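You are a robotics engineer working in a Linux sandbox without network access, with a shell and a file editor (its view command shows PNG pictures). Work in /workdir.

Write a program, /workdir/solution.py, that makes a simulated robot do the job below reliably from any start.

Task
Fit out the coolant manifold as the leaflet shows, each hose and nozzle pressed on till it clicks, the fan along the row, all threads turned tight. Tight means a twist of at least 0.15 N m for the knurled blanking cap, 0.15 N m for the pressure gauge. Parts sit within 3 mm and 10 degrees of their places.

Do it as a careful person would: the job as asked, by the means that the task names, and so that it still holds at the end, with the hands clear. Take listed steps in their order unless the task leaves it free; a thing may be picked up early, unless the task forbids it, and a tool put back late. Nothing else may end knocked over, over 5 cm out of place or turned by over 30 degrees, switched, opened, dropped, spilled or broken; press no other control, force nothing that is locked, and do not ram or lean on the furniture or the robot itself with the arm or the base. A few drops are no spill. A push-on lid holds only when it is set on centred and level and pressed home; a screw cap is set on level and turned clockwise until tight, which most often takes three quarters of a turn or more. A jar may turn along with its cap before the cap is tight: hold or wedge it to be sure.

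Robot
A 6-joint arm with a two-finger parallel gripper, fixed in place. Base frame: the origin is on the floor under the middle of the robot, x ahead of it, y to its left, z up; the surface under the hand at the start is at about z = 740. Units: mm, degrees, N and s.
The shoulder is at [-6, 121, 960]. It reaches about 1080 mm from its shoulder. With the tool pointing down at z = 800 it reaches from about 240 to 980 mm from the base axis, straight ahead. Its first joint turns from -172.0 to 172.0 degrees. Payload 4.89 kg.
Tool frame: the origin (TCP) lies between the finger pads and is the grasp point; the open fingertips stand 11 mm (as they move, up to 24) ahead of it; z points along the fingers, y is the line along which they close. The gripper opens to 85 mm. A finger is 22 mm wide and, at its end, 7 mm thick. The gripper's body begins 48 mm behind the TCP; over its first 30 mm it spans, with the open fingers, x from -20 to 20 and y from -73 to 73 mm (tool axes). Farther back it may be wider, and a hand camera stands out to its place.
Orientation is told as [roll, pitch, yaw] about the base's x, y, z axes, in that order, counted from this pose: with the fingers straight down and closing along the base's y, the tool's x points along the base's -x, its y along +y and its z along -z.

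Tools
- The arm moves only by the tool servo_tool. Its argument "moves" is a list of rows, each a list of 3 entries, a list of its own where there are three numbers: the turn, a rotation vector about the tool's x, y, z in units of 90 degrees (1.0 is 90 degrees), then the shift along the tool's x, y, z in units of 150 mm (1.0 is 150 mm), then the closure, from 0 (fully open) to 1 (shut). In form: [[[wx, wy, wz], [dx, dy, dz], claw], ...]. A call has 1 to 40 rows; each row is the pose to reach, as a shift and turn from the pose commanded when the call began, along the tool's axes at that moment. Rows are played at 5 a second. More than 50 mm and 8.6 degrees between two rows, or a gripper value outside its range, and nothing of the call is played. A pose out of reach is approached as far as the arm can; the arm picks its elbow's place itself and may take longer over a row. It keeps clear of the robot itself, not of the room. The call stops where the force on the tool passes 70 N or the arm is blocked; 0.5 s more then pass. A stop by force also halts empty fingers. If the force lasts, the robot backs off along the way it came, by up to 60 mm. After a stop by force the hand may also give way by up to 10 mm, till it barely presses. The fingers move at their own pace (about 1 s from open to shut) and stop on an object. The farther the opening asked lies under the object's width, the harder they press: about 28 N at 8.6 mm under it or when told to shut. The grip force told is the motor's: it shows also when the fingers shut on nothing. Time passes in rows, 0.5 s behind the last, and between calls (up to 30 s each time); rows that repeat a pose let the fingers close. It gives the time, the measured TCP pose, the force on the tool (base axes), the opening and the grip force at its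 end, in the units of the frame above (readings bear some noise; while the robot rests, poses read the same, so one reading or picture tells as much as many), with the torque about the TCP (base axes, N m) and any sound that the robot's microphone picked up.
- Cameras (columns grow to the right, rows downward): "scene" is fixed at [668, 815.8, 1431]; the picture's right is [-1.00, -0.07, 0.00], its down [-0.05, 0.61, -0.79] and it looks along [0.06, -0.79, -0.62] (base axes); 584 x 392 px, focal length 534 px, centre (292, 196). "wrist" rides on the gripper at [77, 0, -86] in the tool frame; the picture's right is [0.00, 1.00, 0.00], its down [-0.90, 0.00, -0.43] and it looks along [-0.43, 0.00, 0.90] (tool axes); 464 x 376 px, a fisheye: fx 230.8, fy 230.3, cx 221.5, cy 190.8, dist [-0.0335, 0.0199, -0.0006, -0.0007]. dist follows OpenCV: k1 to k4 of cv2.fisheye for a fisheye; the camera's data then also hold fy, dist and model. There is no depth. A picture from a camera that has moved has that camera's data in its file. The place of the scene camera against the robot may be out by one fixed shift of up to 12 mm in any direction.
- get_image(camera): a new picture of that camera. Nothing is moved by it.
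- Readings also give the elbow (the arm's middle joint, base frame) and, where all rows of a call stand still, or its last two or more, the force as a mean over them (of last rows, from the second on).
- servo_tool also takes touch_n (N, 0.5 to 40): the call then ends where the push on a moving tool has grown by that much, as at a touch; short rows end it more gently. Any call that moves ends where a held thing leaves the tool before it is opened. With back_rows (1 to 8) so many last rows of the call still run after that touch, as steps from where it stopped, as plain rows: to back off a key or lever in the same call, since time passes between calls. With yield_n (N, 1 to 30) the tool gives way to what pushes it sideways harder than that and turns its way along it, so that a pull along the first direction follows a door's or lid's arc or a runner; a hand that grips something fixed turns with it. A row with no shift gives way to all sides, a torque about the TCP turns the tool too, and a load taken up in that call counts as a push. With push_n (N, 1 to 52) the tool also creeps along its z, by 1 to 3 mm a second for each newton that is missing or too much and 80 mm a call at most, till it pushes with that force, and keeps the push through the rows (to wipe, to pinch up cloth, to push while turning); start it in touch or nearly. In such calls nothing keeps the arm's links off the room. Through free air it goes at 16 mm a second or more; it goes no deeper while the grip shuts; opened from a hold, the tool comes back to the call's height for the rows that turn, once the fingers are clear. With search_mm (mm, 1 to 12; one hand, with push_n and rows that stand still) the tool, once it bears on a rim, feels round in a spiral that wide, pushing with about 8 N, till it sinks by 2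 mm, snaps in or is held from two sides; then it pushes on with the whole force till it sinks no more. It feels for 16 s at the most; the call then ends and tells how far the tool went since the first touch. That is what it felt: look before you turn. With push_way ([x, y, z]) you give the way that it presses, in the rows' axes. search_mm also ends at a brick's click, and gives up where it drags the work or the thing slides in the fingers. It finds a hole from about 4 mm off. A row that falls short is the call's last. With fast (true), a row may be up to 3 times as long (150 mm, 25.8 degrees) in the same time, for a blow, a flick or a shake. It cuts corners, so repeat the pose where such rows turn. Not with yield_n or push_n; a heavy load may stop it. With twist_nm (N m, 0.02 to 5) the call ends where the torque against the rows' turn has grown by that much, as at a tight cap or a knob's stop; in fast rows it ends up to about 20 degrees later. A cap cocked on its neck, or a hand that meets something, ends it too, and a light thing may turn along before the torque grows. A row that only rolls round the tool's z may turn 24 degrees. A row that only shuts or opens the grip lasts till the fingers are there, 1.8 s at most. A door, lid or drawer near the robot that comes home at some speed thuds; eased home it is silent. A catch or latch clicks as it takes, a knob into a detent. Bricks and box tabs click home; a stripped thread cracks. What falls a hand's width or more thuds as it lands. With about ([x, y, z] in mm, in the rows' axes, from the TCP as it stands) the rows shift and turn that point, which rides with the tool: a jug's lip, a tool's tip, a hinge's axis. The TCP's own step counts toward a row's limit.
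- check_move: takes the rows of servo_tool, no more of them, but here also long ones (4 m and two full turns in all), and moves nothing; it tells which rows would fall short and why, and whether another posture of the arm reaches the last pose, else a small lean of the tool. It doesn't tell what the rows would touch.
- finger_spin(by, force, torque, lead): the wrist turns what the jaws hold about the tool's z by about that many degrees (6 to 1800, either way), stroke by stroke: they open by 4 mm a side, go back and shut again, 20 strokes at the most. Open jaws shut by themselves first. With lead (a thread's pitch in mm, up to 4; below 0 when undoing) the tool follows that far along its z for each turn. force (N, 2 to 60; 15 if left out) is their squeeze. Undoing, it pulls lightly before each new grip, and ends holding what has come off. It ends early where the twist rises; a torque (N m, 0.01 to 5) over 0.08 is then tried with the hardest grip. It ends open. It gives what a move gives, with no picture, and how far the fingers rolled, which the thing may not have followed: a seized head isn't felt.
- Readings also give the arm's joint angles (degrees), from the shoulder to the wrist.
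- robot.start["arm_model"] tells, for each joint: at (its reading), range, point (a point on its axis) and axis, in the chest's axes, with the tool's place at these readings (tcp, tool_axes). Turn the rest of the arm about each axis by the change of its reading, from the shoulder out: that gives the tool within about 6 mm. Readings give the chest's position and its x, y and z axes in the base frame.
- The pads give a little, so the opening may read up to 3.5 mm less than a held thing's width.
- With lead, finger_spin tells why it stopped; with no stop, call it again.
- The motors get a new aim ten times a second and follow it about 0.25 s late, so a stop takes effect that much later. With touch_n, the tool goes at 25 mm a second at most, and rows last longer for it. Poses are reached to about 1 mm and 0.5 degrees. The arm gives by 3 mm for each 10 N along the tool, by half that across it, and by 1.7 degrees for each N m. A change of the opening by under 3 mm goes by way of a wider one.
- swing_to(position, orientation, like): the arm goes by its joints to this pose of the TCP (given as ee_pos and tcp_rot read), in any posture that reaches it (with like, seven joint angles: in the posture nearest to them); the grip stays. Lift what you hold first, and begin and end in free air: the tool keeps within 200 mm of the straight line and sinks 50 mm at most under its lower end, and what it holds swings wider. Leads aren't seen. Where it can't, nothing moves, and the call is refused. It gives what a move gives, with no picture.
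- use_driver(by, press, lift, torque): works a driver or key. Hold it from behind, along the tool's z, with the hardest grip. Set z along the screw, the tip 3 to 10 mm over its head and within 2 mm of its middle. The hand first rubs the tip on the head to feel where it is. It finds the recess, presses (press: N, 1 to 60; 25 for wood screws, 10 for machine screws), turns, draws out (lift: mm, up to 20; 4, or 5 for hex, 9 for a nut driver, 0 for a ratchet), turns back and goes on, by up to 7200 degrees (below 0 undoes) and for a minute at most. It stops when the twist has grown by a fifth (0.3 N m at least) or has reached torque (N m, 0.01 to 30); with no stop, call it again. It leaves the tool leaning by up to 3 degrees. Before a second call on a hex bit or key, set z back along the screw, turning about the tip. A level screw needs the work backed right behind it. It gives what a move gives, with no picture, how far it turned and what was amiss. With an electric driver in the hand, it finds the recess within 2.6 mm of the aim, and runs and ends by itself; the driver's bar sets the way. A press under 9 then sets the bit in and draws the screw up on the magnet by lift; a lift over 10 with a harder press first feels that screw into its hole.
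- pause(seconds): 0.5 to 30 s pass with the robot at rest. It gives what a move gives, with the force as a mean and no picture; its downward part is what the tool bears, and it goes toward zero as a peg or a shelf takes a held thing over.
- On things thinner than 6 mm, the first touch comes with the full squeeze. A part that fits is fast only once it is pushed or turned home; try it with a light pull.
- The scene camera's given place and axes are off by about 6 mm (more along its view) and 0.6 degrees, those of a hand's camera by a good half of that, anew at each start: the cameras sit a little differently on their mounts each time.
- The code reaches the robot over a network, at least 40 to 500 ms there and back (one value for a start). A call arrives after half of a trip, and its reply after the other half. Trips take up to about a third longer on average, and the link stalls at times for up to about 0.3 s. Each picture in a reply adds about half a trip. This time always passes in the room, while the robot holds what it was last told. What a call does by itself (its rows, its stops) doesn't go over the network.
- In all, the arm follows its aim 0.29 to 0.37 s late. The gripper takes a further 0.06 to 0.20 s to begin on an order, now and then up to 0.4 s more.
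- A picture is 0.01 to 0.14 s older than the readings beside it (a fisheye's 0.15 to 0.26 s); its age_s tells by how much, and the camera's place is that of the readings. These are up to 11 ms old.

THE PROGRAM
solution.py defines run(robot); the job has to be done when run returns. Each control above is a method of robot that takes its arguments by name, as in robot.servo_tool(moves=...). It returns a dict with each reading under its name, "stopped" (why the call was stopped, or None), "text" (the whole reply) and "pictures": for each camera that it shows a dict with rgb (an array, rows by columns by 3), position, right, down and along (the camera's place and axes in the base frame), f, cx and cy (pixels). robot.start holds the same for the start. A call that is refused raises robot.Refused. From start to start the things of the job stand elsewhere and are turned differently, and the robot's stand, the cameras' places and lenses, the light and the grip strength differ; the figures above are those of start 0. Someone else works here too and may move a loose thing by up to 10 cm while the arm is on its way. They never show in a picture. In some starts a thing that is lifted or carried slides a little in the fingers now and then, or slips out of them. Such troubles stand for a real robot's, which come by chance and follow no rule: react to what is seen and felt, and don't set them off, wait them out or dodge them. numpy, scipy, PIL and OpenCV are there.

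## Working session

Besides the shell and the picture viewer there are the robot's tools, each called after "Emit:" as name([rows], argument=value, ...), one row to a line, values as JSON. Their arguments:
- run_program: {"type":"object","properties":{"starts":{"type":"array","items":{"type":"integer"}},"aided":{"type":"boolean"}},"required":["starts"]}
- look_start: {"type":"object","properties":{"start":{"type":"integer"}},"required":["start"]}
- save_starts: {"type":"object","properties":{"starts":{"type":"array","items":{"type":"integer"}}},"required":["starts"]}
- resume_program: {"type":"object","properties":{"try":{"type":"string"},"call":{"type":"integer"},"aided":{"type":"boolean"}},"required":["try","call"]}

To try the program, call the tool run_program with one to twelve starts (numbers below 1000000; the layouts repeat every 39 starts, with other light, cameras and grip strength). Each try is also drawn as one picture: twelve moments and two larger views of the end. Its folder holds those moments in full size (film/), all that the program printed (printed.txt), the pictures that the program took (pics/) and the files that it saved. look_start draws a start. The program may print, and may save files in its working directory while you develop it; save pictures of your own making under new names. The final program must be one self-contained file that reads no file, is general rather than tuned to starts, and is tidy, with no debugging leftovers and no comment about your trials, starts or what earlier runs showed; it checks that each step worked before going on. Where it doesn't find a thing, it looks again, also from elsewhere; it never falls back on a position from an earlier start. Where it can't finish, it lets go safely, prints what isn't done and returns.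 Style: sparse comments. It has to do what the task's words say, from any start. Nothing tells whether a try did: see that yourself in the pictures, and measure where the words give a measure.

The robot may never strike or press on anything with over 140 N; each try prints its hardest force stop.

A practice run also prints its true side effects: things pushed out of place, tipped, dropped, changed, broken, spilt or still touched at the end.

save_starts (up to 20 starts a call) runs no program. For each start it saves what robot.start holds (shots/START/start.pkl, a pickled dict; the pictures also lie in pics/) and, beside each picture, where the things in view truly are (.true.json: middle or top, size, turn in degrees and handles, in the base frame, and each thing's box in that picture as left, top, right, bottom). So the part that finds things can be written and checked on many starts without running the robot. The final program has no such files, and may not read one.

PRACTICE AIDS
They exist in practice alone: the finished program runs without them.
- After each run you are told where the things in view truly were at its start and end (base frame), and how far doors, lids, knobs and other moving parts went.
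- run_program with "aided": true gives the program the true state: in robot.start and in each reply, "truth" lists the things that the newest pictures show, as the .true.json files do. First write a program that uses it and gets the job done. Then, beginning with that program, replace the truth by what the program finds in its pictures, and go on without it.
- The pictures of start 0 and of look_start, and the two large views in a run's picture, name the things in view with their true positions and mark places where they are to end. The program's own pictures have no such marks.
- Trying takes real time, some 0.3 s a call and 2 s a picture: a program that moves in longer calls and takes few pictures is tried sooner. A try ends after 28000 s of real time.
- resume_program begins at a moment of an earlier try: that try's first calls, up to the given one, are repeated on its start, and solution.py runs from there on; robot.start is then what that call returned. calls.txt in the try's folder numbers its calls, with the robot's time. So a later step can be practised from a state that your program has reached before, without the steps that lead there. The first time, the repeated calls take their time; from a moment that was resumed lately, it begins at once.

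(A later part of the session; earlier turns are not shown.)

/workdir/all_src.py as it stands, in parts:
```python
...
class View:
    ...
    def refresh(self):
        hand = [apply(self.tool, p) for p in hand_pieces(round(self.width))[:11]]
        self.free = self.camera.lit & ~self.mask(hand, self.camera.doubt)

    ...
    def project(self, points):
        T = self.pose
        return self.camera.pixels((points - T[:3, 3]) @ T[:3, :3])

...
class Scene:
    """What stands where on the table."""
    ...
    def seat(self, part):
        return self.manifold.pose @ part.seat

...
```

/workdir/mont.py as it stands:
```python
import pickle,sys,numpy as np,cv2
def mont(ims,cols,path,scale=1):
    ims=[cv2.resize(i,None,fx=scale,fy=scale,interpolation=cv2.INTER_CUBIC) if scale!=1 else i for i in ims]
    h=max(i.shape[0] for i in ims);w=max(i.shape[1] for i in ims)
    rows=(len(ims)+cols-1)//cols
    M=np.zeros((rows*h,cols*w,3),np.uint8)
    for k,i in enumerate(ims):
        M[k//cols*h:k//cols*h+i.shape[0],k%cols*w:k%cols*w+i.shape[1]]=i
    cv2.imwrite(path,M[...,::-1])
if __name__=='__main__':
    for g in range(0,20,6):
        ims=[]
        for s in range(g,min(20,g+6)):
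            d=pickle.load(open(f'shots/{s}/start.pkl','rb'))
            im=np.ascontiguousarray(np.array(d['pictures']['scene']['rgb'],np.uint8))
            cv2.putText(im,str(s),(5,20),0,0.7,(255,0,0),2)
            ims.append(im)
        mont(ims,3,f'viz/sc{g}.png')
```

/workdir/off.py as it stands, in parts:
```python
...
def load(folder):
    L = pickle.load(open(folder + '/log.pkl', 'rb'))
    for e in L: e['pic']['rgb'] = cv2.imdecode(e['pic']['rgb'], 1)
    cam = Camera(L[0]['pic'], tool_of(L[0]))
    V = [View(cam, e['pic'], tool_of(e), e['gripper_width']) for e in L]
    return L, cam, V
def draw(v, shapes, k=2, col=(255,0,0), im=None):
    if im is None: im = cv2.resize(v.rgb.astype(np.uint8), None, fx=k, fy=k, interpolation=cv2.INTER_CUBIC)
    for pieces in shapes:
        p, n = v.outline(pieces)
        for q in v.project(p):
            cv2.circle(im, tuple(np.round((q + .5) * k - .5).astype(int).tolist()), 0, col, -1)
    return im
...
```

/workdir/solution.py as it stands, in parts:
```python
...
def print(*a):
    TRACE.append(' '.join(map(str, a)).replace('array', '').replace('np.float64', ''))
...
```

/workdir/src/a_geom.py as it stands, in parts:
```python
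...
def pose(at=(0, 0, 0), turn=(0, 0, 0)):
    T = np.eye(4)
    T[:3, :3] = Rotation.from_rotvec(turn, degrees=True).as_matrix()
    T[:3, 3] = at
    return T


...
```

```bash
cd /workdir; sed -n '9,200p' runs/012_start0/trace.txt | cut -c1-230 | grep -v "servo_ 1  " | head -70
```

```text
  .16 t43 servo_ 27  [786.3, 3.7, 895.2] [0.1, -0.1, -125.0] F[-0.05, -0.19, -0.01] Tz-0.02 w84.9 g0.1 
  .18 t68 servo_ 27  [886.2, -20.7, 858.2] [-7.0, -4.5, 35.2] F[-0.1, -0.8, 0.4] Tz0.03 w84.9 g0.0 
  .19 t74 servo_ 24  [963.4, -39.6, 830.7] [0.0, 15.1, 158.4] F[0.21, -0.03, 0.25] Tz-0.04 w84.9 g0.1 
   confirm fan nozzle fit 1.00 agree 0.97 seen 0.99 shift [-0.6  0.2  0. ] err (([-0.4,  0.1,  0. ]), 0)
  .22 t80 servo_ 12 {'touch_n': 6} [978.3, -45.1, 767.9] [0.0, 15.1, 158.4] F[-0.3, -0.5, 0.0] Tz0.0 w34.8 g0.0 
   confirm fan nozzle fit 0.84 agree 0.88 seen 0.98 shift [0.3 0.1 0. ] err (([-0.1,  0.2,  0. ]), 0)
   in hand closed pic 11 (([-0.1,  0.2,  0. ]), 0)
  .26 t83 servo_ 4  [978.6, -45.2, 786.1] [0.0, 15.1, 158.4] F[0.2, -0.1, 0.3] Tz0.02 w23.5 g27.8 
   in hand lifted pic 12 (([-0.8,  0.1,  0.2]), 0)
  .28 t90 servo_ 31  [864.7, -153.8, 868.5] [-6.6, -13.5, 5.6] F[-0.8, 0.6, 0.0] Tz0.01 w23.5 g28.2 
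  .29 t95 servo_ 20  [771.3, -269.9, 867.6] [12.4, 8.9, -146.8] F[-0.3, -0.8, 0.0] Tz-0.04 w23.5 g27.8 
  .30 t100 servo_ 20  [757.2, -317.2, 796.1] [0.1, 15.2, 157.8] F[0.09, 0.1, -0.64] Tz0.0 w23.5 g28.1 
  .31 t102 servo_ 7  [756.3, -318.3, 776.0] [0.1, 15.1, 157.8] F[-0.3, -0.3, 0.4] Tz0.0 w23.5 g27.9 
   in hand brought pic 13 (([-0.2, -0. ,  0.1]), 0)
  .33 t105 servo_ 13 {'touch_n': 2.5} [756.5, -318.3, 768.0] [0.1, 15.1, 157.8] F[0.5, -0.3, -0.1] Tz0.03 w23.5 g28.3 stopped in row 10: the force on the tool changed by as much as was asked; the commanded pose now lies on the row
  .35 t108 servo_ 6  [740.4, -313.2, 829.5] [0.0, 15.2, 158.3] F[1.1, 0.4, -0.1] Tz0.01 w35.5 g0.1 
  .37 t114 servo_ 17  [802.2, -266.8, 951.4] [0.0, 0.4, -133.0] F[-0.18, 0.19, 0.01] Tz-0.01 w85.0 g0.1 
  .39 t119 servo_ 21  [696.1, -298.3, 950.8] [0.4, 0.0, -23.1] F[-0.28, 0.04, 0.36] Tz0.0 w85.0 g0.1 
  .41 t124 servo_ 21  [762.2, -389.3, 950.1] [0.1, -0.2, 87.2] F[0.05, 0.08, -0.21] Tz0.0 w85.0 g0.1 
== pressure gauge
  .43 t129 servo_ 14  [717.3, -153.0, 814.9] [0.2, -0.3, 39.0] F[0.22, 0.07, -0.17] Tz0.01 w85.0 g0.0 
   confirm pressure gauge fit 1.00 agree 0.93 seen 0.93 shift [ 0.2 -0.2  0. ] err (([0.5, 0.5, 0.5]), 0)
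  .46 t134 servo_ 11 {'touch_n': 6} [718.3, -154.0, 774.8] [0.2, -0.3, 39.0] F[-0.1, 0.3, -0.1] Tz-0.02 w52.3 g0.0 
   confirm pressure gauge fit 0.98 agree 0.91 seen 0.95 shift [0.3 0.2 0. ] err (([0.8, 0.7, 0.5]), 0)
   in hand closed pic 19 (([0.8, 0.7, 0.5]), 0)
  .50 t139 servo_ 4  [718.4, -153.7, 793.3] [-0.2, 0.0, 39.0] F[-0.3, -0.6, 0.1] Tz0.02 w0.0 g22.6 stopped in row 4: the held thing left the tool; the commanded pose is now the measured one
the pressure gauge left the fingers
  .52 t147 servo_ 29  [749.7, -94.0, 949.6] [0.2, -0.1, -120.4] F[-0.1, -0.4, 0.3] Tz0.02 w85.3 g0.1 
  .53 t148 servo_ 3  [750.8, -93.9, 951.8] [0.2, -0.1, -121.9] F[-0.18, -0.13, -0.36] Tz-0.01 w85.3 g0.1 
  .55 t154 servo_ 21  [651.2, -144.7, 952.0] [-0.1, 0.2, -11.9] F[0.29, -0.16, 0.21] Tz-0.01 w85.3 g0.0 
  .57 t159 servo_ 21  [731.8, -219.4, 951.7] [0.0, -0.2, 97.9] F[-0.08, -0.09, 0.05] Tz0.0 w85.3 g0.1 
== pressure gauge
  .59 t163 servo_ 13  [715.9, -163.1, 814.6] [0.3, 0.1, 39.6] F[0.24, -0.06, -0.04] Tz0.0 w85.3 g0.1 
   confirm pressure gauge fit 1.00 agree 0.93 seen 0.93 shift [0.1 0.2 0. ] err (([ 0.2, -0.1,  0.5]), 0)
  .62 t168 servo_ 11 {'touch_n': 6} [716.5, -162.1, 775.7] [0.3, 0.1, 40.2] F[-0.5, -0.2, -0.5] Tz0.02 w51.9 g0.0 
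   confirm pressure gauge fit 1.00 agree 0.91 seen 0.95 shift [0.2 0.4 0. ] err (([0.4, 0.2, 0.5]), 0)
   in hand closed pic 25 (([ 0.4,  0.2, -0.5]), 0)
  .66 t172 servo_ 4  [717.2, -163.7, 793.7] [0.3, 0.1, 40.2] F[0.0, 0.0, -2.0] Tz-0.01 w39.2 g27.3 
   in hand lifted pic 26 (([0.2, 0.5, 0.5]), 0)
  .68 t176 servo_ 16  [758.6, 10.1, 852.9] [0.3, 0.2, 81.8] F[0.13, -0.13, -0.73] Tz-0.03 w0.0 g22.8 stopped in row 16: the held thing left the tool; the commanded pose is now the measured one
the pressure gauge left the fingers
  .70 t184 servo_ 27  [772.9, 63.2, 936.5] [-0.1, 0.0, -73.3] F[0.2, -0.1, 0.1] Tz0.01 w85.1 g0.1 
  .71 t187 servo_ 10  [775.1, 75.0, 951.0] [-0.1, 0.0, -109.1] F[0.03, -0.06, 0.28] Tz0.01 w85.1 g0.0 
  .73 t192 servo_ 21  [691.1, 3.4, 951.6] [-0.3, -0.1, 0.6] F[-0.32, 0.16, 0.34] Tz-0.01 w85.1 g0.1 
  .75 t197 servo_ 21  [787.2, -50.9, 951.1] [0.3, 0.0, 110.5] F[-0.07, -0.22, -0.09] Tz0.02 w85.1 g0.0 
  .77 t203 servo_ 25  [679.6, 32.4, 951.2] [-0.2, -0.2, -48.2] F[0.9, 0.5, 0.4] Tz-0.01 w85.1 g0.1 
  .78 t207 servo_ 14  [638.4, 64.6, 950.4] [0.0, -0.3, -110.1] F[0.03, 0.54, -0.3] Tz0.0 w85.1 g0.1 
  .80 t212 servo_ 21  [552.6, -5.9, 950.9] [0.1, -0.1, 0.1] F[0.11, 0.04, 0.09] Tz-0.01 w85.1 g0.0 
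  .82 t217 servo_ 21  [647.9, -61.4, 950.7] [0.3, 0.1, 109.8] F[-0.1, 0.01, -0.08] Tz0.01 w85.1 g0.1 
  .84 t224 servo_ 25  [677.7, -201.5, 951.0] [-0.1, 0.1, -47.4] F[-0.1, -0.2, 0.7] Tz0.0 w85.1 g0.0 
  .85 t228 servo_ 18  [695.4, -279.5, 952.0] [-0.1, -0.2, -136.7] F[0.25, -0.04, -0.02] Tz0.04 w85.1 g0.1 
  .87 t233 servo_ 21  [587.7, -304.0, 951.3] [0.1, -0.1, -27.2] F[-0.15, 0.06, -0.23] Tz-0.03 w85.1 g0.1 
  .89 t238 servo_ 21  [646.7, -397.9, 951.3] [0.0, 0.0, 83.0] F[0.22, -0.04, 0.25] Tz0.0 w85.1 g0.1 
  .91 t245 servo_ 28  [890.1, -239.6, 950.7] [-0.1, 0.1, -67.9] F[0.23, 0.34, 0.0] Tz-0.01 w85.1 g0.1 
  .93 t248 servo_ 12  [854.1, -283.8, 951.6] [-0.3, -0.1, -18.3] F[0.16, -0.09, 0.05] Tz0.01 w85.1 g0.0 
  .95 t252 servo_ 12  [865.4, -341.5, 951.2] [-0.1, 0.3, 31.8] F[-0.14, 0.06, 0.21] Tz-0.01 w85.1 g0.0 
  .97 t256 servo_ 17  [903.8, 48.4, 950.2] [-0.2, 0.0, -49.9] F[0.16, -0.12, -0.13] Tz-0.02 w85.1 g0.0 
  .99 t260 servo_ 12  [881.9, -5.7, 950.5] [0.0, 0.0, 0.1] F[0.24, 0.2, 0.02] Tz0.02 w85.1 g0.1 
  .101 t263 servo_ 12  [910.4, -55.2, 950.6] [0.1, 0.0, 50.0] F[-0.03, -0.24, 0.27] Tz-0.02 w85.1 g0.0 
  .103 t268 servo_ 17  [860.0, 331.5, 950.6] [-0.2, -0.2, -31.9] F[0.54, 0.52, -0.03] Tz0.02 w85.1 g0.0 
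  .105 t271 servo_ 12  [857.6, 273.9, 950.3] [0.0, -0.2, 17.9] F[0.2, -0.04, 0.31] Tz-0.05 w85.1 g0.1 
  .107 t274 servo_ 12  [898.4, 234.3, 950.5] [-0.1, 0.0, 68.1] F[0.08, 0.21, -0.14] Tz0.01 w85.1 g0.1 
  .109 t282 servo_ 28  [636.7, 395.9, 950.6] [0.1, -0.3, -83.1] F[-0.03, -0.02, 0.36] Tz0.02 w85.1 g0.0 
  .111 t287 servo_ 21  [591.3, 294.6, 950.2] [0.1, -0.1, 26.7] F[-0.14, 0.09, -0.03] Tz0.04 w85.1 g0.1 
  .113 t292 servo_ 21  [702.4, 287.4, 949.9] [0.2, 0.0, 137.0] F[0.06, -0.24, 0.22] Tz-0.02 w85.1 g0.0 
== pressure gauge
```

```bash
cd /workdir; cat >> off.py <<'E'
def replay(folder):
    L, cam, V = load(folder)
    cam.mount = L[-1]['mount']; cam.doubt = 4
    for v in V: v.refresh()
    return L, cam, V
def scene_at(e):
    sc = Scene()
    for t in [sc.manifold, sc.holder, sc.leaflet] + sc.parts:
        t.pose = e['poses'].get(t.name)
    for p in sc.parts: p.fitted = p.pose is not None and np.linalg.norm(p.pose[:3,3]-sc.seat(p)[:3,3])<1
    return sc
def crop(v, at, size=80, k=3, shapes=()):
    im = draw(v, shapes, k); c = (v.project(np.array(at, float)) + .5) * k
    return cv2.getRectSubPix(im, (size*k, size*k), tuple(np.clip(c,0,2000).tolist()))
E
cat > t2.py <<'E'
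from off import *
ims=[]
L,cam,V=replay('runs/012_start0')
print([t for t in L[28]['truth'] if 'gauge' in t['name']])
for i in (27,28,29): ims.append(crop(V[i],(779,-30,780)))
for i in (17,18,19): ims.append(crop(V[i],(718,-154,755),120,2))
L,cam,V=replay('runs/012_start1')
for i in (18,19,20,21,22,23): ims.append(crop(V[i],(634,78,750)))
for i in (14,15,16,17): ims.append(crop(V[i],(684,38,750 if i<17 else 768)))
ims.append(crop(V[13],(758,60,810),120,2)); ims.append(crop(V[25],(758,135,800)))
mont(ims,6,'viz/h.png',1)
E
python t2.py
```

```text
[{'name': 'pressure gauge', 'centre': [779.0, -30.0, 780.0], 'size': [40.0, 40.0, 29.0], 'yaw': -70.0, 'tilt': 180, 'foot_top_z': [766.0, 795.0]}]
```

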